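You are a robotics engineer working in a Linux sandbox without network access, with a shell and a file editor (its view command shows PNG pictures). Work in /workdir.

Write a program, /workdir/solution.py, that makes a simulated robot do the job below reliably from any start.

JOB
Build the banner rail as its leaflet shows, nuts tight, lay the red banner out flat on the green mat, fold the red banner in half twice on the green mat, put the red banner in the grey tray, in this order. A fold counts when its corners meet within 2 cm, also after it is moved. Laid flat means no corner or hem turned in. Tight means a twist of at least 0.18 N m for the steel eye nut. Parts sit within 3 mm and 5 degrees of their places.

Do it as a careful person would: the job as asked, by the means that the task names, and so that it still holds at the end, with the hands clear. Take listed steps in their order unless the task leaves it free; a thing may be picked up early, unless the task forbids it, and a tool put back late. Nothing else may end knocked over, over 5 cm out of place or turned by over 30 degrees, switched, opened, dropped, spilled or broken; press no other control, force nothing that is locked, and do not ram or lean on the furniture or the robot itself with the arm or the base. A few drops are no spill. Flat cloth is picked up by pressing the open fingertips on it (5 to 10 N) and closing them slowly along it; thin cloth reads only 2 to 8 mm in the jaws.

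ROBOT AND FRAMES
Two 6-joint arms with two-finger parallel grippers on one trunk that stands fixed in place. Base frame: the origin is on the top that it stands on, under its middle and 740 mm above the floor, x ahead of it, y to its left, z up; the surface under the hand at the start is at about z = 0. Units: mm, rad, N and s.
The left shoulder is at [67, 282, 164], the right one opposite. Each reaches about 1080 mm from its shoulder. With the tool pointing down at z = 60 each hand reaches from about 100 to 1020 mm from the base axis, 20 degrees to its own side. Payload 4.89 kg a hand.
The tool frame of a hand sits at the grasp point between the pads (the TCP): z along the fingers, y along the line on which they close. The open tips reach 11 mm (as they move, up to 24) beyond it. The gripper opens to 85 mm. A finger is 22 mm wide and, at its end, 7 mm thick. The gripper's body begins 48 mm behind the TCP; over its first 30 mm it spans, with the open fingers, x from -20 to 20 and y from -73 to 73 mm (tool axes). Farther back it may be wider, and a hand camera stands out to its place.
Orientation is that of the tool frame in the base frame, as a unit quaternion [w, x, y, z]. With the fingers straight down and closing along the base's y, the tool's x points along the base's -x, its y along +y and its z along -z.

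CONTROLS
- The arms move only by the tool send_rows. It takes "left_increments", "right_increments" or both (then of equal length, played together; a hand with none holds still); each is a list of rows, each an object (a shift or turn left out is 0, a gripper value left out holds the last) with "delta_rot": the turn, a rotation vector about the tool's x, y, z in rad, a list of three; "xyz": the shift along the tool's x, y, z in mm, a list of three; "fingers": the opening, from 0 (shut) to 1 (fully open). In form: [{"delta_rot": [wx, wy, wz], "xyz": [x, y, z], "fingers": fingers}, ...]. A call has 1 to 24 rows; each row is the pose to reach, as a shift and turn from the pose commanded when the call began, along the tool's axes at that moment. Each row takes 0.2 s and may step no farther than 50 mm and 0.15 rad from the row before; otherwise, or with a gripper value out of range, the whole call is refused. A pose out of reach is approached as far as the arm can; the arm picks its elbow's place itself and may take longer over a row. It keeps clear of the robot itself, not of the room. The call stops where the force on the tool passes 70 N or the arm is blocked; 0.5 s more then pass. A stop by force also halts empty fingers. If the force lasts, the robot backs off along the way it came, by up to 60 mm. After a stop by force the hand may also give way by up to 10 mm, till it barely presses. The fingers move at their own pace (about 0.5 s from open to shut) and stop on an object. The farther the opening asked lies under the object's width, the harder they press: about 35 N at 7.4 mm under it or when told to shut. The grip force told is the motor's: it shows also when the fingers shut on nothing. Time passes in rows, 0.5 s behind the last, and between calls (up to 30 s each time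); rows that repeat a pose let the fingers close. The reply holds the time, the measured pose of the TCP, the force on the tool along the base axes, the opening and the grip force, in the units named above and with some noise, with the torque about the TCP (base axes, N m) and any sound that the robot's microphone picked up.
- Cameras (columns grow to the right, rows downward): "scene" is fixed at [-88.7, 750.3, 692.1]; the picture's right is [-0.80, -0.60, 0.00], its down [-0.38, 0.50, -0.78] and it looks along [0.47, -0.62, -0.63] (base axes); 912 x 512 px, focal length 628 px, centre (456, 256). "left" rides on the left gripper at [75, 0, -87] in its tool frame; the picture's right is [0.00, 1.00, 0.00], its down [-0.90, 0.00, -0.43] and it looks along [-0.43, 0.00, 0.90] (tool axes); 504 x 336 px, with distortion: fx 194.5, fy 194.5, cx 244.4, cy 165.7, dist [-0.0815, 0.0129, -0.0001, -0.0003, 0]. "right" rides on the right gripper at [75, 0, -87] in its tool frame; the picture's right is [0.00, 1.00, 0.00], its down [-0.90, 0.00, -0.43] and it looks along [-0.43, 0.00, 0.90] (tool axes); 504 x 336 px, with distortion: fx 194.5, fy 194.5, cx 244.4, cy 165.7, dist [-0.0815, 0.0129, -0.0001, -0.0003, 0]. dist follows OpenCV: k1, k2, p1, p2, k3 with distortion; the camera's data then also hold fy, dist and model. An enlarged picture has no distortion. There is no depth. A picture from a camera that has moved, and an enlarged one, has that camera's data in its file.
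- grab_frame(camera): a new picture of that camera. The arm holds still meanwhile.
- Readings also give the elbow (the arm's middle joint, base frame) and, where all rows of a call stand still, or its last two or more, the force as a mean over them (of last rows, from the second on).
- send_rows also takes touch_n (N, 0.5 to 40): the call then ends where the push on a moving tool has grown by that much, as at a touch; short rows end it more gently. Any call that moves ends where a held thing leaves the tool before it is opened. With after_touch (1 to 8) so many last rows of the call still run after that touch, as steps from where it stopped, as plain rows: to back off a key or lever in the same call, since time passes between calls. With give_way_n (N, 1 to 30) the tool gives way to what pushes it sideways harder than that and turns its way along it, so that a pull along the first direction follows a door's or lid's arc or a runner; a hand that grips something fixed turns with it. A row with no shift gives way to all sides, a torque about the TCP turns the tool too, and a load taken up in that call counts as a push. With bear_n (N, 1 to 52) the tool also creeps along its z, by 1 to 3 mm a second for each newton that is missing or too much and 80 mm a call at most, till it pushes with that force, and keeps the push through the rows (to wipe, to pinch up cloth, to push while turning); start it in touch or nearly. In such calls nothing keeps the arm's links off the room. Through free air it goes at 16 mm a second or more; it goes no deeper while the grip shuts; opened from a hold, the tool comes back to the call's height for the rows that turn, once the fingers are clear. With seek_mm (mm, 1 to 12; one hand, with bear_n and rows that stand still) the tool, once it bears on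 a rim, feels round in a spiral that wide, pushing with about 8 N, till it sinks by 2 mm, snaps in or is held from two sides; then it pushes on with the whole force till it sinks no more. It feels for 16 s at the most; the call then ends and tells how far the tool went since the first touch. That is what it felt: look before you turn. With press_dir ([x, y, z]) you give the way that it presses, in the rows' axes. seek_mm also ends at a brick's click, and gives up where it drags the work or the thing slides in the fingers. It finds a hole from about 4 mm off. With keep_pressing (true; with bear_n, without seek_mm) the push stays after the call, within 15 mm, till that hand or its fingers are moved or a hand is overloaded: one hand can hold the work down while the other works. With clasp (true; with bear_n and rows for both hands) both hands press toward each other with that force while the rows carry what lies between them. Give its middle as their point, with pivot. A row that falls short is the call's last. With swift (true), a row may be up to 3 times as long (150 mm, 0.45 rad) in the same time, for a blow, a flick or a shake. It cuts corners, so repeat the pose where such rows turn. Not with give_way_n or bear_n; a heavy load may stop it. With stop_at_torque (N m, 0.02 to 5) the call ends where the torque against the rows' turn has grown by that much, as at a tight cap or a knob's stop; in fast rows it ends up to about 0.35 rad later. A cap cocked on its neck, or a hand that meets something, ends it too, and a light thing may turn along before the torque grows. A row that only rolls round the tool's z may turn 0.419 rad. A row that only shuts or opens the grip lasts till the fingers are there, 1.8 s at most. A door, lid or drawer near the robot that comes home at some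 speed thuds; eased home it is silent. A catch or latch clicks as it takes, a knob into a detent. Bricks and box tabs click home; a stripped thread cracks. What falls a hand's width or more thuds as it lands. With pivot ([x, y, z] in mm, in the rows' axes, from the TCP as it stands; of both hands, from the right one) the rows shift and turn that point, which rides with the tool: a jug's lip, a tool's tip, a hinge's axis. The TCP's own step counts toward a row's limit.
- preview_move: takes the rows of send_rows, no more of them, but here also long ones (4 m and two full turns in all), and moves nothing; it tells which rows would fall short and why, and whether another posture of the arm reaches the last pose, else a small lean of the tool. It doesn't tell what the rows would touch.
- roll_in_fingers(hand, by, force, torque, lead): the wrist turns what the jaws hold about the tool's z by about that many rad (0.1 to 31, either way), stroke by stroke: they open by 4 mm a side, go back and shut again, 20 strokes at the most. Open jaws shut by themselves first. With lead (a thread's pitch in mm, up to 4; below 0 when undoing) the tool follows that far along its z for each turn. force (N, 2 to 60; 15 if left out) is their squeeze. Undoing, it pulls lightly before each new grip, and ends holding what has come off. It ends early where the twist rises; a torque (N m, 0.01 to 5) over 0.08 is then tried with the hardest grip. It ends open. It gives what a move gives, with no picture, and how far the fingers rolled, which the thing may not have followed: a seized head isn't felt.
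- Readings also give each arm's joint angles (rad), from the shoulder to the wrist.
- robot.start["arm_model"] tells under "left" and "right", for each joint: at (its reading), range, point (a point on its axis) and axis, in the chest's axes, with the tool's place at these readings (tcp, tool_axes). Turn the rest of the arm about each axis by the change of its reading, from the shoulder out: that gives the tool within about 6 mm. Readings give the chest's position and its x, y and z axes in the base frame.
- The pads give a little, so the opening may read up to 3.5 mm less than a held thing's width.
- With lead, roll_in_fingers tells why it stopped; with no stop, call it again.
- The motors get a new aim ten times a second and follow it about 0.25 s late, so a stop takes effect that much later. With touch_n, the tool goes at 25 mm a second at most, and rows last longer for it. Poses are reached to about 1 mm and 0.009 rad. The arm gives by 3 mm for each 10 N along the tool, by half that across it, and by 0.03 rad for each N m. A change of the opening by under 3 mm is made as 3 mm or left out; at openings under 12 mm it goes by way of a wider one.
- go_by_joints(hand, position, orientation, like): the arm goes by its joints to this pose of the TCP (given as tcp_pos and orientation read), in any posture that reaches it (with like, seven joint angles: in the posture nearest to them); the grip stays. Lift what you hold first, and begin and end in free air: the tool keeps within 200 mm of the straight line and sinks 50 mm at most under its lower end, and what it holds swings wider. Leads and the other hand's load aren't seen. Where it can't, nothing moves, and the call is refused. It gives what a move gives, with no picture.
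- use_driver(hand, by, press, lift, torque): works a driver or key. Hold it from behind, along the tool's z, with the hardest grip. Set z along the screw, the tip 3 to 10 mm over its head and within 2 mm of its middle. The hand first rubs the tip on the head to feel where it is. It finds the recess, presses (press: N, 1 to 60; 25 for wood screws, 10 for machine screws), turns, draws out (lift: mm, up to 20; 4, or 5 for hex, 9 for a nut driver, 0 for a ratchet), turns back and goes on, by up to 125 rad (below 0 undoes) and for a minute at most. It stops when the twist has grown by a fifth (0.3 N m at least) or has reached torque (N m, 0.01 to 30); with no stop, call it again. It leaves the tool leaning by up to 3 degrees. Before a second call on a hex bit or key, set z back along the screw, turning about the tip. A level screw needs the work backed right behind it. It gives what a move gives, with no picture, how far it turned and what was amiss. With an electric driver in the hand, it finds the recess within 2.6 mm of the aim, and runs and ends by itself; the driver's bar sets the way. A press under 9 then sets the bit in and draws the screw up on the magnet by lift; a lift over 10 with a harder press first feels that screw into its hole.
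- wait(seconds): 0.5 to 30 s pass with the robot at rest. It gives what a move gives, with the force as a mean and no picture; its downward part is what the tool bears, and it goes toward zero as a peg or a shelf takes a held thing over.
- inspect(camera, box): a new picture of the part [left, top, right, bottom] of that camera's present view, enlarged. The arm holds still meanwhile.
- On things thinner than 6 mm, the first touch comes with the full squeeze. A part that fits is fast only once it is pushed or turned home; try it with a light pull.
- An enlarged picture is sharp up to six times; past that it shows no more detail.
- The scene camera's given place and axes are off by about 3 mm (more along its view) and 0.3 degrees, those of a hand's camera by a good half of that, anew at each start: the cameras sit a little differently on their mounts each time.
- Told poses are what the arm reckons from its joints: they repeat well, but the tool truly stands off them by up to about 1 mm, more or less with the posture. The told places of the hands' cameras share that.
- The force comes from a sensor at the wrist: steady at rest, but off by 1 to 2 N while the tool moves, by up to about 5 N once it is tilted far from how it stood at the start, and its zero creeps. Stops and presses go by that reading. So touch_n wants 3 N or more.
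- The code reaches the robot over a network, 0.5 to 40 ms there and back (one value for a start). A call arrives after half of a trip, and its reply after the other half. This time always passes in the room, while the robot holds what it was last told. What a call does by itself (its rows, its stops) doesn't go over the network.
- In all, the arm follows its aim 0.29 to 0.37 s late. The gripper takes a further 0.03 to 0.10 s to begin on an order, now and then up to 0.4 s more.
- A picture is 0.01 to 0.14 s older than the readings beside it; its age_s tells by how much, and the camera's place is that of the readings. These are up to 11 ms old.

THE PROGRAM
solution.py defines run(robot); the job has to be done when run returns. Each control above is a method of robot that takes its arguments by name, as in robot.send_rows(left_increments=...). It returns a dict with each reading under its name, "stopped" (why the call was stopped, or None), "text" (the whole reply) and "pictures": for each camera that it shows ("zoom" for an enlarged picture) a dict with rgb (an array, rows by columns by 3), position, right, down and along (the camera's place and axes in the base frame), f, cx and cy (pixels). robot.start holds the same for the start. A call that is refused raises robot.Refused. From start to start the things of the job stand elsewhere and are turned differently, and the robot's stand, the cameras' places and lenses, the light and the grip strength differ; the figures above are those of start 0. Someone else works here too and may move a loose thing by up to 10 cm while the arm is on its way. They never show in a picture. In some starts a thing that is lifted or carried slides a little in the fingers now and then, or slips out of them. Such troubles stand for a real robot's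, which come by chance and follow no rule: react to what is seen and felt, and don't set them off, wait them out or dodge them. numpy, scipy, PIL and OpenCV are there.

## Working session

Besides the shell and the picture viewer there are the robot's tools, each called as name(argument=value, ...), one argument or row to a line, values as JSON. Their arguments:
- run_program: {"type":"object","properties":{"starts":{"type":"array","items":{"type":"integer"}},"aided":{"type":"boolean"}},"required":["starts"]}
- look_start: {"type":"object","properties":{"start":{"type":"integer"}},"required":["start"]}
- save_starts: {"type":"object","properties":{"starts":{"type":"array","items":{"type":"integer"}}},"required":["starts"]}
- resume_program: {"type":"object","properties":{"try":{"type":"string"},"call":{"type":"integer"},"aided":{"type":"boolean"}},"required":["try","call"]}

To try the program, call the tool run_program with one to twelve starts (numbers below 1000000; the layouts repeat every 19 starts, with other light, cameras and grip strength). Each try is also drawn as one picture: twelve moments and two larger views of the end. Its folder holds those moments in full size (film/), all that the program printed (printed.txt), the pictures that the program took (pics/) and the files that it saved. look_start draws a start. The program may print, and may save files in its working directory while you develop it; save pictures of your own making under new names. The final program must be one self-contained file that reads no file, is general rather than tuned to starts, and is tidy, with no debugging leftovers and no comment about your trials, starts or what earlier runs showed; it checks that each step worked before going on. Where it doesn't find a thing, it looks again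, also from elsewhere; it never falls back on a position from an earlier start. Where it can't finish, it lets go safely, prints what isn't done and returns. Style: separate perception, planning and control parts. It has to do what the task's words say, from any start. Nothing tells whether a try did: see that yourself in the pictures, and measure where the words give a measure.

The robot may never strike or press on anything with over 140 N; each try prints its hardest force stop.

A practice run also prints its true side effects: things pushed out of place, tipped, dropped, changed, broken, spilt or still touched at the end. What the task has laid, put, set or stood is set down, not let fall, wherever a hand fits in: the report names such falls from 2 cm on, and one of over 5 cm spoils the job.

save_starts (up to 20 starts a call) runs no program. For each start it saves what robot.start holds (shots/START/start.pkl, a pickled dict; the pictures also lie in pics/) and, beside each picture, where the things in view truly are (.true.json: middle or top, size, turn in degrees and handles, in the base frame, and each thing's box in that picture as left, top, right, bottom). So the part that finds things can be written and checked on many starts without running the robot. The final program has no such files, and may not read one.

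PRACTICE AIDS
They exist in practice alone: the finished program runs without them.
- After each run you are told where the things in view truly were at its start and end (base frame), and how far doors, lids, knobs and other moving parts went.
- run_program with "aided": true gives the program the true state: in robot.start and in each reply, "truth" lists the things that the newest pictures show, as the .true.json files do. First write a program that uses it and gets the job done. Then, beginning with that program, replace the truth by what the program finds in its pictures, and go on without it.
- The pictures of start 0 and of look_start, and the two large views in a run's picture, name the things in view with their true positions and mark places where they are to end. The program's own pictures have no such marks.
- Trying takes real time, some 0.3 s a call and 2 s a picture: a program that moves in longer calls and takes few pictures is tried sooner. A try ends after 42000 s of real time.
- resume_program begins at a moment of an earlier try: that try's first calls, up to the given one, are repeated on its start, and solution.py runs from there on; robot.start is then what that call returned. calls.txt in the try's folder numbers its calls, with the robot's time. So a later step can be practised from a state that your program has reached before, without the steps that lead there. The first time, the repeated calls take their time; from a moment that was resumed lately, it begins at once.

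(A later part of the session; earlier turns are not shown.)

```bash
cd /workdir; cat src/45_pinches.py; cat dev/v3.py; cat dev/f2.py
```

```text
# ======================================================================================
# Planning: where to pinch the banner and how to bring it down
# ======================================================================================

TIP_REACH = finger_reach(0)
NEAREST_REACH = 195.0
SIDE = {"left": 1.0, "right": -1.0}


class Pinch:
    """Where open jaws are set on the cloth; inward runs from the outer finger to the inner one.

    As the jaws close, the hand moves inward by drift times half the opening: with 1 the inner finger
    stays put. The cloth that is to be pulled taut leaves the jaws at the angle slant from inward.
    """

    def __init__(self, hand, spot, inward, yaw, axes, opening, drift):
        self.hand, self.spot, self.inward, self.yaw, self.axes = hand, np.asarray(spot, float), inward, yaw, axes
        self.opening, self.drift, self.slant = opening, drift, 0.0

    def pull_along(self, way):
        self.slant = wrap(heading(way) - heading(self.inward))

    def turn_to_partner(self, mat):
        """Turns so that the pull runs along the mat toward the other hand; returns the angle turned by."""
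        change = wrap(ahead_of(mat) - self.slant) - self.yaw
        self.yaw, self.inward = self.yaw + change, direction(heading(self.inward) + change)
        return change


def on_mat(mat, ahead, left):
    return mat.point(left, -ahead)


def ahead_of(mat):
    return mat.angle - math.pi / 2


def by_tips(tips, axes):
    """The pose at which the shut fingertips are at this point."""
    return tips - TIP_REACH * axes[:, 2], axes


def in_reach(hand, tips, axes):
    """A pose in the air; near its own base the hand has to lean away from it."""
    away = heading(tips[:2] - ARM_BASE[hand])
    for lean in np.arange(0, 0.9, 0.02):
        pose = by_tips(tips, leaned(axes, away, lean))
        if norm((pose[0] - WRIST_TO_TCP * pose[1][:, 2])[:2] - ARM_BASE[hand]) > 278:
            break
    return pose


def aloft(hand, tips, yaw):
    return in_reach(hand, tips, tool(yaw))


def hovering(touch, gap):
    """The pose and opening with which the fingertips stand this far above the mat, on their way to a spot."""
    back = finger_reach(touch.opening) + (gap + 11 * abs(touch.axes[2, 0])) / -touch.axes[2, 2]
    return at_height(touch.spot, MAT_TOP) - back * touch.axes[:, 2], touch.axes, touch.opening


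def stance(hand, spots, yaw, opening, scene, lean=0.0):
    """Axes with which both fingertips can stand on each spot, leaning as little off lean as can be; or None."""
    for change in (0, 0.12, -0.12, 0.24, -0.24, 0.36, -0.36, 0.48, -0.48, 0.6, -0.6):
        poses = [by_tips(at_height(spot, MAT_TOP), tool(yaw, lean + change)) for spot in spots]
        if all(reach_margin(hand, *pose) > 4 and norm(pose[0][:2] - ARM_BASE[hand]) > NEAREST_REACH
               and scene.hand_room(*pose, opening) > 8 and abs(wrist_roll(hand, *pose)) < 2.9 for pose in poses):
            return poses[0][1]
    return None


def pinch_at(hand, spot, inward, scene, opening=44.0, drift=1.0):
    """A pinch whose inner finger is the one that normally faces the other hand, or None if out of reach."""
    for way in heading(inward) + vec(0, 0.13, -0.13, 0.26, -0.26):
        yaw = way + SIDE[hand] * math.pi / 2
        axes = stance(hand, [spot, spot + direction(way) * drift * opening / 2], yaw, opening, scene)
        if axes is not None:
            facing = arm_heading(hand, at_height(spot, 0), axes)
            return Pinch(hand, spot, direction(way), facing + wrap(yaw - facing), axes, opening, drift)
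    return None


def leg_pinch(hand, cloth, tip, legs, scene, further=0.0):
    """A pinch that closes along a hem beside a tip, on the first of these legs that is in reach."""
    for leg in legs:
        spot = tip.xy + leg.along * (40 + further + np.clip(1.4 * tip.gap - 20, 0, 25)) + leg.normal * 10
        depth = np.mean(cloth.depth([spot + leg.along * step for step in (-10, 0, 26)]))
        pinch = pinch_at(hand, spot + leg.normal * np.clip(10 - depth, -6, 8), leg.along, scene)
        if pinch:
            return pinch
    return None


def corner_pinches(cloth, scene, bunch=None):
    """Pinches for the right hand, each with the face that it holds; the likeliest right-handed corner first.

    Tips near the bunch, a place where a pinch took several layers, come last.
    """
    options = []
    for tip in cloth.tips():
        pinch = leg_pinch("right", cloth, tip, [leg for leg in tip.legs[::-1] if leg.length > 0], scene)
        if pinch:
            pinch.pull_along(tip.inward)
            jut = min(norm(tip.xy - cloth.centre), 170)
            bunched = bunch is not None and norm(pinch.spot - bunch) < 100
            options.append((cornerness(tip) + jut / 25 + 2 * cloth.handedness(tip) - 10 * bunched, pinch, tip.front))
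    return [option[1:] for option in sorted(options, key=lambda option: -option[0])]


def heap_pinch(hand, cloth, scene):
    """A wide pinch as near to the middle of the cloth as is in reach, or None."""
    depths = np.where(cloth.mask, cloth.depths, 0)
    while depths.max() > 8:
        spot = cloth.plan.xy[np.unravel_index(depths.argmax(), depths.shape)]
        for angle in (1.6, 0.8, 2.4, 0.0, 3.1):
            pinch = pinch_at(hand, spot, direction(angle), scene, 70.0, 0.0)
            if pinch:
                return pinch
        depths[np.linalg.norm(cloth.plan.xy - spot, axis=-1) < 35] = 0
    return None


def leg_toward(tip, point, agreement):
    """The straight edge of a tip that runs toward a point, or None."""
    leg = max(tip.legs, key=lambda leg: leg.along @ (point - tip.xy))
    return leg if leg.length >= 54 and leg.along @ unit(point - tip.xy) > agreement else None


def long_hems(cloth, mat):
    """Pairs of corners, left and right, with a long hem between them, each with the side it lies on (1: far)."""
    corners, hems = [tip for tip in cloth.tips() if cornerness(tip) > 0.8], []
    for a in corners:
        for b in corners:
            span = b.xy - a.xy
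            if -span @ mat.basis[0] > 0.6 * norm(span) and -40 < norm(span) - BANNER_SIZE[0] < 25:
                legs = leg_toward(a, b.xy, 0.93), leg_toward(b, a.xy, 0.93)
                if all(legs) and legs[0].normal @ legs[1].normal > 0:
                    hems.append((a, b, -np.sign(legs[0].normal @ across(span))))
    return hems


def descent(depth, run):
    """How far on and how high the fingertips go to draw out cloth that hangs by depth, its hem trailing at once."""
    return [(0.0, depth + 14), (18.0, depth - 4), (50.0, depth - 24), (run - 22, 28.0)]


# ======================================================================================
# Planning: the two folds
# ======================================================================================

FOLD_OPENING, FOLD_INSET = 50.0, 10.0
HALF_HANG = 200.0  # from the fingertips down to the hems, with the banner held by its middle


def fold_pinches(sheet, scene):
    """Pinches at both ends of the line that halves the long sides, closing across it; None if out of reach."""
    far, near = (sheet.corners[0] + sheet.corners[3]) / 2, (sheet.corners[1] + sheet.corners[2]) / 2
    pinches, ahead = [], unit(far - near)
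    for hand, spot in zip(HANDS, (far - FOLD_INSET * ahead, near + FOLD_INSET * ahead)):
        axes = stance(hand, [spot], heading(ahead), FOLD_OPENING, scene, 0.1 * SIDE[hand])
        if axes is None:
            return None
        pinches.append(Pinch(hand, spot, across(ahead), heading(ahead), axes, FOLD_OPENING, 0.0))
    return pinches


def no_flatter_than(axes, lean):
    """The axes, raised until the hand leans by no more than this."""
    return leaned(axes, heading(axes[:2, 2]), max(0.0, math.acos(np.clip(-axes[2, 2], -1, 1)) - lean))


class Flap:
    """The far half of the halved banner, whose end of the first fold the left hand still holds.

    It turns about a hinge through the banner's middle. With the hinge aslant, through the loose corners, its
    edge slopes up for the right hand to clamp. Places are given along that edge from the corners, and inward.
    """

    CLAMPED = (57.0, 25.0)
    EAR_RISE, BULGE = 3.0, 15.0

    def __init__(self, far, near, held):
        self.origin, self.half = at_height(far, BANNER_TOP), norm(near - far) / 2
        self.inward = at_height(unit(near - far), 0)
        self.along = np.cross(self.inward, UP)
        self.places = {"left": vec(self.along @ (held - self.origin), self.inward @ (held - self.origin)),
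                       "right": vec(*self.CLAMPED)}

    def turned(self, slant, angle):
        return turn(-angle * (math.cos(slant) * self.along + math.sin(slant) * self.inward))

    def point(self, place, slant, angle):
        middle = self.half * (self.along + self.inward)
        return self.origin + middle + self.turned(slant, angle) @ (place[0] * self.along + place[1] * self.inward - middle)

    def left(self, slant, angle, rise, lean, slack=0.0):
        axes = no_flatter_than(self.turned(slant, angle) @ np.column_stack([self.inward, -UP, -self.along]), lean)
        return in_reach("left", self.point(self.places["left"] - (slack, 0), slant, angle) + rise * UP, axes)

    def right(self, slant, angle, rise, bulge=0.0):
        axes = self.turned(slant, min(angle, 0.55 * angle + 0.7, 2.27)) @ np.column_stack([-self.along, UP, self.inward])
        return in_reach("right", self.point(self.places["right"], slant, angle) + rise * UP - bulge * axes[:, 1], axes)

    def raising(self):
        """Stages in which the left hand stands the corner up."""
        return [{"left": self.left(math.pi / 4, angle, self.EAR_RISE, lean)} for angle, lean in ((0.5, 0.7), (1.05, 0.8), (math.pi / 2, 0.8))]

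    def clamping(self):
        return self.right(math.pi / 4, math.pi / 2, self.EAR_RISE, self.BULGE)

    def turning(self):
        """Stages in which both hands stand the whole half up and lay it over; on the way down it may sag."""
        course = [(0.52, math.pi / 2, 6, 0.95), (0.26, math.pi / 2, 4, 1.0), (0, math.pi / 2, 4, 1.0), (0, 1.96, -4, 0.95),
                  (0, 2.36, -12, 0.85), (0, 2.75, -8, 0.7), (0, math.pi, 9, 0.6)]
        return [{"left": self.left(slant, angle, rise + 4 * (angle > 3), lean, 6 - 4 * (angle > 3)),
                 "right": self.right(slant, angle, rise, 12 * slant)} for slant, angle, rise, lean in course]


def edge_pinch(sheet, scene, opening=54.0, along=45.0):
    """A pinch astride the folded banner's left side, its outer finger just clear of it; None if out of reach."""
    far_left, near_left, near_right, far_right = sheet.corners
    if sheet.sides[0] < sheet.sides[1]:
        return None
    inward = unit(near_right - near_left)
    edge = near_left - inward * max(0.0, BANNER_SIZE[0] / 2 + 2 - sheet.sides[2])
    return pinch_at("right", edge + inward * (opening / 2 - 7) + unit(far_left - near_left) * along, inward, scene, opening)


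# ======================================================================================
# Planning: sliding the open banner over the mat
# ======================================================================================

# Fingertips that press on the cloth at spot and move by shift.
Slide = namedtuple("Slide", "hand spot shift axes opening")


def slide_between(hands, start, end, scene, opening=30.0):
    """A slide for the first of these hands that reaches both places, or None."""
    for hand in hands:
        for yaw in ahead_of(scene.mat) - SIDE[hand] * vec(0, 1.57, 0.8, -0.8, -1.57):
            axes = stance(hand, [start, end], yaw, opening, scene)
            if axes is not None:
                return Slide(hand, start, end - start, axes, opening)
    return None


def wrists_apart(one, another):
    """Whether two hands that slide together keep clear of each other."""
    return all(norm(at_height(one.spot - another.spot + share * (one.shift - another.shift), 0)
                    - (WRIST_TO_TCP + TIP_REACH) * (one.axes[:, 2] - another.axes[:, 2])) > 195 for share in (0, 1))


def slide_pair(hands, moves, scene, opening=30.0):
    """Slides for two hands, each with its start and end, or None if they cannot be made together."""
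    slides = [slide_between([hand], *move, scene, opening) for hand, move in zip(hands, moves)]
    return slides if all(slides) and wrists_apart(*slides) else None


def edge_slides(hands, spot, edge, move_at, scene):
    """Slides at the spot and, on a long edge, at another one further along it; or None."""
    if norm(edge) < BANNER_SIZE.mean():
        slide = slide_between(hands, *move_at(spot), scene)
        return slide and [slide]
    pairs = (slide_pair(hands, [move_at(spot), move_at(spot + share * edge)], scene) for share in (0.83, 0.75, 0.67, 0.6, 0.53))
    return next(filter(None, pairs), None)


def swung(points, centre, shift, angle):
    return centre + shift + (points - centre) @ turn(UP * angle)[:2, :2].T


def scrape_slides(sheet, index, scene):
    """Slides that take a corner which is turned under out past the mat's edge, and others that bring it back.

    The turned piece drops behind the edge and catches there. Where room is short, the next corner lags behind.
    """
    corner, ear, steps = sheet.corners[index], 1.41 * sheet.gaps[index], np.arange(200, 0, -4.0)
    hands = HANDS if index < 2 else HANDS[::-1]
    for behind, beside, lag in ((index ^ 1, 3 - index, 0), (3 - index, index ^ 1, 0), (index ^ 1, 3 - index, 0.5),
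                                (index ^ 1, 3 - index, 1)):
        out, edge = unit(corner - sheet.corners[behind]), sheet.corners[beside] - corner
        past = scene.mat.outside(corner + steps[:, None] * out)
        for step in steps[(past > ear + 8) & (past < ear + 22)]:
            motion = corner, step * out, -lag * step * (out @ across(edge)) / norm(edge) ** 2
            if scene.ground_room(swung(corner + np.linspace(0, 1, 12)[:, None] * edge, *motion)).min() > -4:
                moves = [edge_slides(hands, corner - out * (ear + 30) + unit(edge) * 40, edge,
                                     lambda spot: (spot, swung(spot, *motion)), scene),
                         edge_slides(hands, sheet.corners[behind] + out * 45 + unit(edge) * 35, edge,
                                     lambda spot: (swung(spot, *motion), spot - 5 * out), scene)]
                if all(moves):
                    return moves
    return None


def placing_slides(sheet, scene):
    """Slides that draw the banner by a long side square onto the mat, or None."""
    left, back = scene.mat.local(sheet.corners.mean(0))
    goals = [on_mat(scene.mat, i * BANNER_SIZE[1] / 2 + np.clip(-back, -8, 8), np.clip(left, 0, 40) + j * BANNER_SIZE[0] / 2)
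             for i, j in ((1, 1), (-1, 1), (-1, -1), (1, -1))]
    for insets in sorted(((a, b) for a in range(25, 130, 25) for b in range(25, 130, 25)), key=sum):
        moves = [[corners[k] + (inset + 0.7 * sheet.gaps[k]) * unit(corners[3 - k] - corners[k])
                  + (25 + 0.7 * sheet.gaps[k]) * unit(corners[k ^ 1] - corners[k]) for corners in (sheet.corners, goals)]
                 for k, inset in zip((0, 3) if back > 0 else (1, 2), insets)]
        slides = slide_pair(HANDS, moves, scene)
        if slides:
            return slides
    return None


def corner_wipes(sheet, scene):
    """For each pair of corners, left and right, the wipes out over their tips that are in reach."""
    pairs = []
    for pair in ((0, 3), (1, 2)):
        wipes = []
        for hand, index in zip(HANDS, pair):
            corner, tip = sheet.corners[index], sheet.tips[index]
            out = unit(unit(corner - sheet.corners[index - 1]) + unit(corner - sheet.corners[index - 3]))
            end = (tip.xy if tip.gap and norm(tip.xy - corner) < 14 else corner) + 4 * out
            shift = out * np.clip(3.2 * sheet.gaps[index], 50, 115)
            axes = stance(hand, [end - shift, end], heading(-out), 0.0, scene)
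            if axes is not None:
                wipes.append(Slide(hand, end - shift, shift, axes, 0.0))
        pairs.append(wipes)
    return [wipes for wipes in pairs if wipes]


def stretch_slides(sheet, scene, avoid):
    """The side to pull, and slides for both hands that draw it out from the opposite one and keep all on the mat."""
    options = []
    for side in range(4):
        a, b, c, d = np.roll(sheet.corners, 1 - side, 0)
        along, (length, depth) = unit(c - d), np.roll(BANNER_SIZE, side)
        out = -across(along)
        for pull in range(6, 140, 12):
            ends = [(c + d) / 2 + out * (pull + depth) + along * way * length / 2 for way in (-1, 1)]
            overhang = scene.mat.outside(ends + [c + out * pull, d + out * pull]).max()
            cost = (abs(norm(c - d) - length) + sheet.dents[side - 2] + 3 * max(0.0, overhang + 6) + 0.1 * pull
                    + 10 * (side % 2) + 15 * (side == avoid))
            moves = []
            for corner, end, way, gap in zip((a, b), ends, (-1, 1), np.roll(sheet.gaps, 1 - side)):
                inset = -(17 + 0.7 * gap) * (way * along + out)
                moves.append((corner + inset, end + inset + 2 * way * along))
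            options.append((cost, side, sorted(moves, key=lambda move: -move[0] @ (0.5, 1))))
    for _, side, moves in sorted(options, key=lambda option: option[0])[:20]:
        slides = slide_pair(HANDS, moves, scene, 14.0)
        if slides:
            return side, slides
    return None, None
def variants(robot):
    p=robot.start['right_tcp_pos']; k=int(round(p[0]*10)*7+round(p[2]*10)*3+round(p[1]*10))%4
    Stower.FORCE=(9.,18.)[k%2]; Stower.GRIP=((54,45),(70,62))[k//2]
    log('   = VAR%d'%k)
after(Fingers,'inner_share',lambda a,r:log('   = share %.2f'%r))
after(Fingers,'scoop',lambda a,r:(log('   = WID%.1f'%a[0].arms.width('right')),shot(a[0].arms,'scoop',('scene','right'))))
def _end(a,r): raise SystemError('end')
after(Stower,'survey',_end)
def _side(a):
    if a[0].arms.position('right')[1]<-380: shot(a[0].arms,'laid',('right',))
before(Fingers,'draw_off',_side)
LIMIT[0]=200

def print(*a, file=None):
    if file is None: log('   PRINT', *a)
    else: file.write(' '.join(map(str, a)) + '\n')
def banner():
    for t in TRUTH.get('now', []):
        if t['name']=='red banner': return t
def corners(): return np.array(banner()['own_corners'],float)
def spread():
    t=banner()
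    if not t: return -1
    c=corners(); return max(norm(a-b) for a in c for b in c)
def pairs():
    t=banner()
    if not t: return -1
    c=corners(); d=lambda i,j:norm(c[i]-c[j])
    return min(max(d(0,1),d(2,3)),max(d(0,3),d(1,2)))
def logc(tag):
    t=banner()
    if t: log('   C',tag,*[f1(c).replace('.0','') for c in t['own_corners']],'open',t['lies_open'],'top',t['top_z'])
def after(owner,name,fn):
    f0=getattr(owner,name)
    def _w(*a,**k):
        r=f0(*a,**k); fn(a,r); return r
    setattr(owner,name,_w)
def before(owner,name,fn):
    f0=getattr(owner,name)
    def _w(*a,**k):
        fn(a); return f0(*a,**k)
    setattr(owner,name,_w)
def showp(p): return '[%s %s in%.0f yaw%.2f]'%(p.hand[0],f1(p.spot),math.degrees(heading(p.inward)),p.yaw)
def _survey(a,r):
    logc('survey'); t=banner(); tag=''
    if t: tag='/S%.0f'%spread() if spread()<80 else '/P%.0f'%pairs() if pairs()<70 else '/o%.2f'%t['lies_open'] if isinstance(t['lies_open'],float) else ''
    log('   = STEP survey area %.2f%s'%(r.area/BANNER_SIZE.prod(),tag))
after(Fingers,'survey',_survey)
after(Sheet,'__init__',lambda a,r:log('   = sheet sides',f1(a[0].sides),'gaps',f1(a[0].gaps),'dents',f1(a[0].dents),'skew %.0f'%a[0].skew,*map(f1,a[0].corners)))
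before(Fingers,'pinch',lambda a:log('   = pinch',*map(showp,a[1])))
after(Fingers,'pinch',lambda a,r:logc('pinched %s'%r))
before(Fingers,'unpinch',lambda a:logc('laid'))
before(Fingers,'draw_off',lambda a:logc('laid'))
before(Fingers,'back_off',lambda a:logc('laid'))
after(Folder,'find_flap',lambda a,r:log('   = flap',f1(r.origin),'half %.1f'%r.half,f1(r.places['left']),'P%.0f'%pairs()))
before(Fingers,'slide',lambda a:log('   = slide',*['%s%s+%s'%(s.hand[0],f1(s.spot),f1(s.shift)) for s in a[1]]))
after(Spreader,'smooth',lambda a,r:r and log('   = '+a[0].tried[-1][:3].upper()))
after(Spreader,'tauten',lambda a,r:logc('taut %.0f'%r))
after(Spreader,'take_first_corner',lambda a,r:log('   = COR'))
after(Spreader,'take_opposite_corner',lambda a,r:log('   = OPP' if r else '   = NOOPP'))
after(Spreader,'take_next_corner',lambda a,r:log('   = NXT%.0f'%math.degrees(a[1].slant) if r else '   = NONXT'))
after(Spreader,'by_hem',lambda a,r:r and log('   = HEM%+d'%a[0].held_side))
after(Spreader,'look_from_left',lambda a,r:(logc('look'),r and log('   = tips',*['%s k%.1f d%.0f'%(f1(t.xy),cornerness(t),norm(at_height(t.xy,4)-a[0].fingers.tips('right'))) for t in r.tips()])))
before(Folder,'first_fold',lambda a:log('   = FLAT'))
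before(Folder,'second_fold',lambda a:log('   = FOLD2'))
before(Stower,'stow',lambda a:log('   = STOW'))
after(Stower,'survey',lambda a,r:(logc('tray'),log('   = END/S%.0f'%spread())))
VERB=[0]
_c1=Arms.call
def _call2(self,control,**k):
    r=_c1(self,control,**k)
    if VERB[0] and control=='send_rows': logc('v')
    return r
_call2.__name__='_call'
Arms.call=_call2
for o,n in ((Folder,'first_fold'),(Folder,'second_fold'),(Stower,'stow')):
    before(o,n,lambda a:VERB.__setitem__(0,1))
before(Fingers,'look_over',lambda a:VERB.__setitem__(0,0)); after(Stower,'find_tray',lambda a,r:VERB.__setitem__(0,1))
def shot(arms,tag,cams=('scene','left','right')):
    for cam in cams:
        r=arms.robot.grab_frame(camera=cam); cv2.imwrite('x_%03d_%s_%s.png'%(CALLN[0],tag,cam),np.asarray(r['pictures'][cam]['rgb'])[...,::-1])
def variants(robot): pass
def go(robot):
    arms=Arms(robot); eyes=Eyes(arms); scene=Scene(); variants(robot)
    arms.travel({'left':(vec(400,400,330),tool(0)),'right':OVERVIEW},330)
    view=eyes.whole('right'); scene.mat=mat=find_mat([view]); scene.leaflet=arms.leaflet=find_leaflet(view,mat)
    scene.tray=find_tray(view,beside(mat),vec(260,200)); log('mat',show(mat),'tray',show(scene.tray))
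    scene.rail=Box(on_mat(mat,0,335),0,RAIL_SIZE)
    BannerJob(arms,eyes,scene).do(); log('DONE')
LIMIT[0]=215
run=guarded(go)
```

```bash
cd /workdir; cat src/10_geometry.py src/50_arms.py src/52_eyes.py src/80_run.py
```

```text
import math
from collections import namedtuple

import cv2
import numpy as np
from scipy import ndimage, optimize
from scipy.spatial.transform import Rotation

# ======================================================================================
# Geometry
# ======================================================================================

UP = np.array([0.0, 0.0, 1.0])
TOOL_DOWN = np.diag([-1.0, 1.0, -1.0])
HANDS = ("left", "right")


class Failed(Exception):
    """A step of the job cannot be completed."""


class Mishap(Exception):
    """An attempt went wrong; another one may succeed."""


def vec(*values):
    return np.array(values, float)


def unit(v):
    v = np.asarray(v, float)
    return v / max(np.linalg.norm(v), 1e-9)


def norm(v):
    return float(np.linalg.norm(v))


def at_height(p, z):
    return vec(p[0], p[1], z)


def heading(v):
    return math.atan2(v[1], v[0])


def direction(angle):
    return vec(math.cos(angle), math.sin(angle))


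def across(v):
    return vec(-v[1], v[0])


def wrap(angle, period=2 * math.pi):
    return (angle + period / 2) % period - period / 2


def turn(rotvec):
    return Rotation.from_rotvec(rotvec).as_matrix()


def rotvec_of(matrix):
    return Rotation.from_matrix(matrix).as_rotvec()


def tool(yaw=0.0, pitch=0.0):
    """Tool axes, fingers down. The camera faces along yaw; pitch > 0 leans the hand that way."""
    return turn([0, 0, yaw]) @ turn([0, pitch, 0]) @ TOOL_DOWN


def other(hand):
    return "right" if hand == "left" else "left"


# The arms: base axes, the side on which the wrist is set off, and link lengths.
ARM_BASE = {"left": vec(60, 420), "right": vec(60, -420)}
WRIST_SIDE = {"left": -1.0, "right": 1.0}
WRIST_OFFSET, WRIST_TO_TCP = 133.0, 242.0


def finger_reach(opening):
    """How far the fingertips stand beyond the TCP."""
    return 24.0 - 13.0 * (opening / 85.0) ** 2.5


def arm_heading(hand, position, axes=TOOL_DOWN):
    """The direction in which the arm's plane points when its hand has this pose."""
    wrist = (position - WRIST_TO_TCP * axes[:, 2])[:2] - ARM_BASE[hand]
    return heading(wrist) - WRIST_SIDE[hand] * math.asin(min(1.0, WRIST_OFFSET / norm(wrist)))


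def split_yaw(axes):
    """Returns yaw and lean (a rotation vector) with axes = Rz(yaw) turn(lean) TOOL_DOWN."""
    _, _, z, w = Rotation.from_matrix(axes @ TOOL_DOWN).as_quat()
    yaw = wrap(2 * math.atan2(z, w))
    return yaw, rotvec_of(turn([0, 0, -yaw]) @ axes @ TOOL_DOWN)


def wrist_roll(hand, position, axes):
    return wrap(split_yaw(axes)[0] - arm_heading(hand, position, axes))


def swing_path(hand, start, end, count=12):
    """Poses between two poses that circle the arm's base and keep the wrist within its range."""
    ends = []
    for p, r in (start, end):
        offset = p[:2] - ARM_BASE[hand]
        bearing = wrap(heading(offset) + WRIST_SIDE[hand] * 0.6) - WRIST_SIDE[hand] * 0.6
        facing = bearing + wrap(arm_heading(hand, p, r) - bearing)
        ends.append(np.r_[bearing, norm(offset), p[2], facing + wrist_roll(hand, p, r), split_yaw(r)[1]])
    poses = []
    for k in range(1, count + 1):
        v = ends[0] + (ends[1] - ends[0]) * k / count
        poses.append((at_height(ARM_BASE[hand] + v[1] * direction(v[0]), v[2]),
                      turn([0, 0, v[3]]) @ turn(v[4:]) @ TOOL_DOWN))
    return poses


def leveled(axes):
    return tool(split_yaw(axes)[0])

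# ======================================================================================
# Control: the two arms
# ======================================================================================

class Arms:
    """Moves the hands to poses in the base frame and keeps the newest readings."""

    ROWS = 24
    GIVE = 0.4  # mm for each newton along the tool

    def __init__(self, robot):
        self.robot = robot
        self.state = robot.start
        self.leaflet = None
        self.aim = {hand: (self.position(hand), self.axes(hand)) for hand in HANDS}

    def call(self, control, **arguments):
        try:
            reply = getattr(self.robot, control)(**arguments)
        except self.robot.Refused as refusal:
            raise Mishap(f"the robot refused {control}: {refusal}") from refusal
        if "left_tcp_pos" in reply:
            self.state = reply
        return reply

    def position(self, hand):
        return np.array(self.state[hand + "_tcp_pos"], float)

    def axes(self, hand):
        w, x, y, z = self.state[hand + "_orientation"]
        return Rotation.from_quat([x, y, z, w]).as_matrix()

    def width(self, hand):
        return float(self.state[hand + "_width"])

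    def force(self, hand):
        return np.array(self.state.get(hand + "_mean force", self.state[hand + "_ft_force"]), float)

    def torque(self, hand):
        return np.array(self.state[hand + "_ft_torque"], float)

    def joints(self, hand):
        return np.array(self.state[hand + "_joint angles"], float)

    def rows(self, hand, poses):
        """The rows for poses (position, axes, opening or None), counted from the commanded pose."""
        p0, r0 = self.aim[hand]
        return [{"xyz": (r0.T @ (p - p0)).tolist(), "delta_rot": rotvec_of(r0.T @ r).tolist(),
                 **({} if opening is None else {"fingers": float(np.clip(opening / 85.0, 0, 1))})}
                for p, r, opening in poses]

    def note_aim(self, hand, asked, stopped, pressing):
        """Keeps track of the commanded pose, which stops and presses move away from the pose asked."""
        (p, r), force = (self.position(hand), self.axes(hand)), self.force(hand)
        if stopped or norm(p - asked[0]) > 2.5 + self.GIVE * norm(force) + 100 * pressing:
            asked = (p, r)
        if pressing:
            self.aim[hand] = (asked[0] + r[:, 2] * ((p - self.GIVE * force - asked[0]) @ r[:, 2]), asked[1])
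        else:
            trust = 0.25 * (norm(force) < 2.5)
            self.aim[hand] = (asked[0] + trust * (p - asked[0]), asked[1] @ turn(trust * rotvec_of(asked[1].T @ r)))

    def play(self, tracks, **options):
        """Runs equally long lists of (position, axes, opening or None), one pose a row."""
        for first in range(0, len(next(iter(tracks.values()))), self.ROWS):
            parts = {hand: poses[first:first + self.ROWS] for hand, poses in tracks.items()}
            reply = self.call("send_rows", **{hand + "_increments": self.rows(hand, poses)
                                              for hand, poses in parts.items()}, **options)
            for hand, poses in parts.items():
                self.note_aim(hand, poses[-1], reply["stopped"], "bear_n" in options)
            if reply["stopped"] or any(norm(self.aim[hand][0] - poses[-1][0]) > 2 for hand, poses in parts.items()):
                break
        return reply

    def follow(self, stages, step=48.0, swing=0.145, **options):
        """Passes through stages, each {hand: (position, axes, opening)}; None keeps a value."""
        hands = [hand for hand in HANDS if any(hand in stage for stage in stages)]
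        now = dict(self.aim)
        tracks = {hand: [] for hand in hands}
        for stage in stages:
            legs = {}
            for hand in hands:
                p0, r0 = now[hand]
                p, r, opening = (tuple(stage.get(hand, ())) + (None,) * 3)[:3]
                now[hand] = (p0 if p is None else np.asarray(p, float), r0 if r is None else r)
                legs[hand] = (p0, r0, now[hand][0] - p0, rotvec_of(r0.T @ now[hand][1]), opening)
            pace = stage.get("step", step)
            count = max([stage.get("rows", 1)] + [
                math.ceil(max(norm(leg[2]) / pace, norm(leg[3]) / swing) - 1e-6) for leg in legs.values()])
            for hand, (p0, r0, shift, rotation, opening) in legs.items():
                tracks[hand] += [(p0 + shift * k / count, r0 @ turn(rotation * k / count), opening)
                                 for k in range(1, count + 1)]
        if max([step] + [stage.get("step", 0) for stage in stages]) > 50 or swing > 0.15:
            options["swift"] = True
        return self.play(tracks, **options)

    def move(self, hand, position=None, axes=None, opening=None, **options):
        return self.follow([{hand: (position, axes, opening)}], **options)

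    def shift(self, hand, offset, opening=None, **options):
        return self.move(hand, self.aim[hand][0] + offset, None, opening, **options)

    def roll(self, hand, angle, pace, **options):
        """Turns a hand about its own axis, by pace a row."""
        (p, r), count = self.aim[hand], max(2, math.ceil(abs(angle) / pace))
        return self.play({hand: [(p, r @ turn(UP * angle * k / count), None) for k in range(1, count + 1)]}, **options)

    def route(self, hand, goal, clearance):
        return plan_route(hand, self.aim[hand], goal, clearance, self.leaflet)

    def travel(self, goals, clearance=140.0, step=90.0, swing=0.3, opening=None):
        """Takes hands to {hand: (position, axes)} in arcs, no lower than clearance on the way."""
        routes = {hand: self.route(hand, goal, clearance) for hand, goal in goals.items()}
        costs = {hand: np.cumsum([0.0] + [
            max(norm(b[0] - a[0]) / step, norm(rotvec_of(a[1].T @ b[1])) / swing, 1e-4)
            for a, b in zip(route, route[1:])]) for hand, route in routes.items()}
        count = math.ceil(max(cost[-1] for cost in costs.values()) + 0.8)
        shares = np.cumsum([0.6] + [1.0] * (count - 2) + [0.6])[:count]
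        tracks = {}
        for hand, route in routes.items():
            marks = np.interp(shares / shares[-1] * costs[hand][-1], costs[hand], np.arange(len(route)))
            tracks[hand] = []
            for mark in marks:
                k = min(int(mark), len(route) - 2)
                (p0, r0), (p1, r1), part = route[k], route[k + 1], mark - k
                tracks[hand].append((p0 + (p1 - p0) * part, r0 @ turn(rotvec_of(r0.T @ r1) * part), opening))
        self.play(tracks, **({"swift": True} if step > 48 or swing > 0.145 else {}))
        for hand, goal in goals.items():
            self.expect_at(hand, goal[0])

    def expect_at(self, hand, position, tolerance=10.0):
        if norm(self.position(hand) - position) > tolerance:
            raise Mishap(f"the {hand} hand did not get where it was sent")

    def can_follow(self, hand, poses):
        rows = self.rows(hand, [(p, r, None) for p, r in poses])
        return self.call("preview_move", **{hand + "_increments": rows})["text"].startswith("every row")

# ======================================================================================
# Control: looking round
# ======================================================================================

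class Eyes:
    """Takes pictures with the hand cameras."""

    def __init__(self, arms):
        self.arms = arms
        self.mount = {hand: np.zeros(6) for hand in HANDS}
        self.sample = {hand: (self.whole(hand), arms.position(hand), arms.axes(hand)) for hand in HANDS}

    def whole(self, hand):
        return View(self.arms.call("grab_frame", camera=hand)["pictures"][hand], self.mount[hand])

    def pixels_of(self, hand, points):
        """Where points lie in the hand camera's present view."""
        view, position, axes = self.sample[hand]
        return view.project((points - self.arms.position(hand)) @ self.arms.axes(hand) @ axes.T + position)

    def enlarge(self, hand, points):
        pixels = self.pixels_of(hand, np.array(points, float))
        size = np.array(self.sample[hand][0].rgb.shape[1::-1])
        low = np.clip(pixels.min(0), 0, size - 40)
        high = np.clip(pixels.max(0), low + 30, size)
        picture = self.arms.call("inspect", camera=hand, box=[*low.tolist(), *high.tolist()])["pictures"]["zoom"]
        return View(picture, self.mount[hand])

    def area(self, hand, centre, half, z=0.0):
        return self.enlarge(hand, [at_height(centre + half * vec(i, j), z) for i in (-1, 1) for j in (-1, 1)])

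    def spot(self, hand, point, radius):
        return self.enlarge(hand, circle(point, UP, radius, radius / 2)[:, :3])


PART_RADII = {"flat spacer": 9.0, "tipped spacer": 11.0, "lying nut": 20.0, "standing nut": 15.0}


class Scene:
    """What has been seen on the table; posts are the tops of mounted nuts, missed the grasps that failed."""

    def __init__(self):
        self.mat = self.rail = self.strip = self.leaflet = self.tray = self.overview = None
        self.parts, self.posts, self.missed = [], [], []

    def floor_at(self, xy):
        return MAT_TOP if self.mat.outside(xy) < 0 else 0.0

    def covered(self):
        """The ground that the rail in its cradle and the loose strip take up."""
        boxes = [Box(self.rail.xy, self.rail.angle, RAIL_SIZE + (16, 16))] if self.rail else []
        return boxes + ([Box(self.strip.xy, self.strip.angle, STRIP_SIZE)] if self.strip else [])

    def hand_room(self, position, axes, opening):
        """How far a hand that stands on the table stays from the leaflet, the finished rail and the tray's rim."""
        body, tips = (position + points @ axes.T for points in (HAND_CORNERS, fingertip_corners(opening + 16)))
        gaps = [leaflet_clearance(self.leaflet, position, axes), body[:, 2].min() - MAT_TOP]
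        if self.rail:
            cradle = self.covered()[0]
            gaps += [np.maximum(cradle.outside(body), body[:, 2] - 85).min(), cradle.outside(tips).min()]
        if self.tray:
            gaps += [np.maximum(self.tray.outside(body), body[:, 2] - TRAY_RIM).min() - 4,
                     max(self.tray.outside(tips).min(), -self.tray.outside(tips).max() - 4)]
        return min(gaps)

    def ground_room(self, points):
        """How far points on the table lie from what stands round the mat."""
        boxes = self.covered() + [box for box in (self.leaflet, self.tray) if box]
        return np.min([box.outside(points) for box in boxes], 0)

    def rail_is_clear_of(self, part):
        return self.rail is None or self.rail.outside(part.xy) > 0

    def room_at(self, points, wanted):
        """How far the points are from all things but the wanted one."""
        gaps = [box.outside(points).min() for box in self.covered() if norm(box.xy - wanted.xy) > 10]
        gaps += [np.linalg.norm(points[:, :2] - part.xy, axis=1).min() - PART_RADII[part.kind]
                 for part in self.parts if norm(part.xy - wanted.xy) > 15]
        return min(gaps, default=100.0)

    def forget(self, xy):
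        self.parts = [part for part in self.parts if norm(part.xy - xy) > 22]

    def note(self, part):
        self.forget(part.xy)
        self.parts.append(part)

    def free_spot(self, size):
        """A bare box on the mat, as near to the rail as can be; its long side lies across the mat."""
        plan = Plan(self.overview, self.mat.xy, MAT_SIZE / 2, MAT_TOP, 3.0, self.mat.angle)
        taken = plan.xy[morph(plan.colours()[0] > 0.2, cv2.MORPH_OPEN, 1)]
        taken = np.vstack([taken.reshape(-1, 2)] + [part.xy for part in self.parts])
        spots = []
        for along in np.arange(-220, 221, 20):
            for side in (0, 40, -40, 80, -80) if size[0] < 150 else (0,):
                box = Box(self.mat.point(along, side), self.mat.angle - math.pi / 2, size)
                room = min([30.0, *box.outside(taken)])
                reach = min(reach_margin(hand, at_height(box.xy, 30), TOOL_DOWN) for hand in HANDS)
                spots.append((norm(box.xy - self.rail.xy) - 20 * room - 5 * min(reach, 40), box))
        return min(spots, key=lambda spot: spot[0])[1]


# ======================================================================================
# The job
# ======================================================================================

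def let_go_safely(bench, banner):
    """Sets down whatever is held and lifts the hands clear."""
    try:
        if bench.held:
            bench.recover()
        elif bench.scene.mat:
            banner.fingers.recover()
    except (Mishap, Failed) as trouble:
        print("the hands are not clear:", trouble)


def run(robot):
    arms, scene = Arms(robot), Scene()
    eyes = Eyes(arms)
    bench, banner = Bench(arms, eyes, scene), BannerJob(arms, eyes, scene)
    undone = "the rail, and laying out, folding and putting away the banner"
    try:
        bench.overview()
        RailBuilder(arms, eyes, scene, bench).build()
        undone = "the banner is not folded in the tray"
        banner.do()
    except (Mishap, Failed) as trouble:
        let_go_safely(bench, banner)
        print(f"not done: {undone} ({trouble})")
    else:
        print("done: the rail is built and the banner lies folded in the tray")
```

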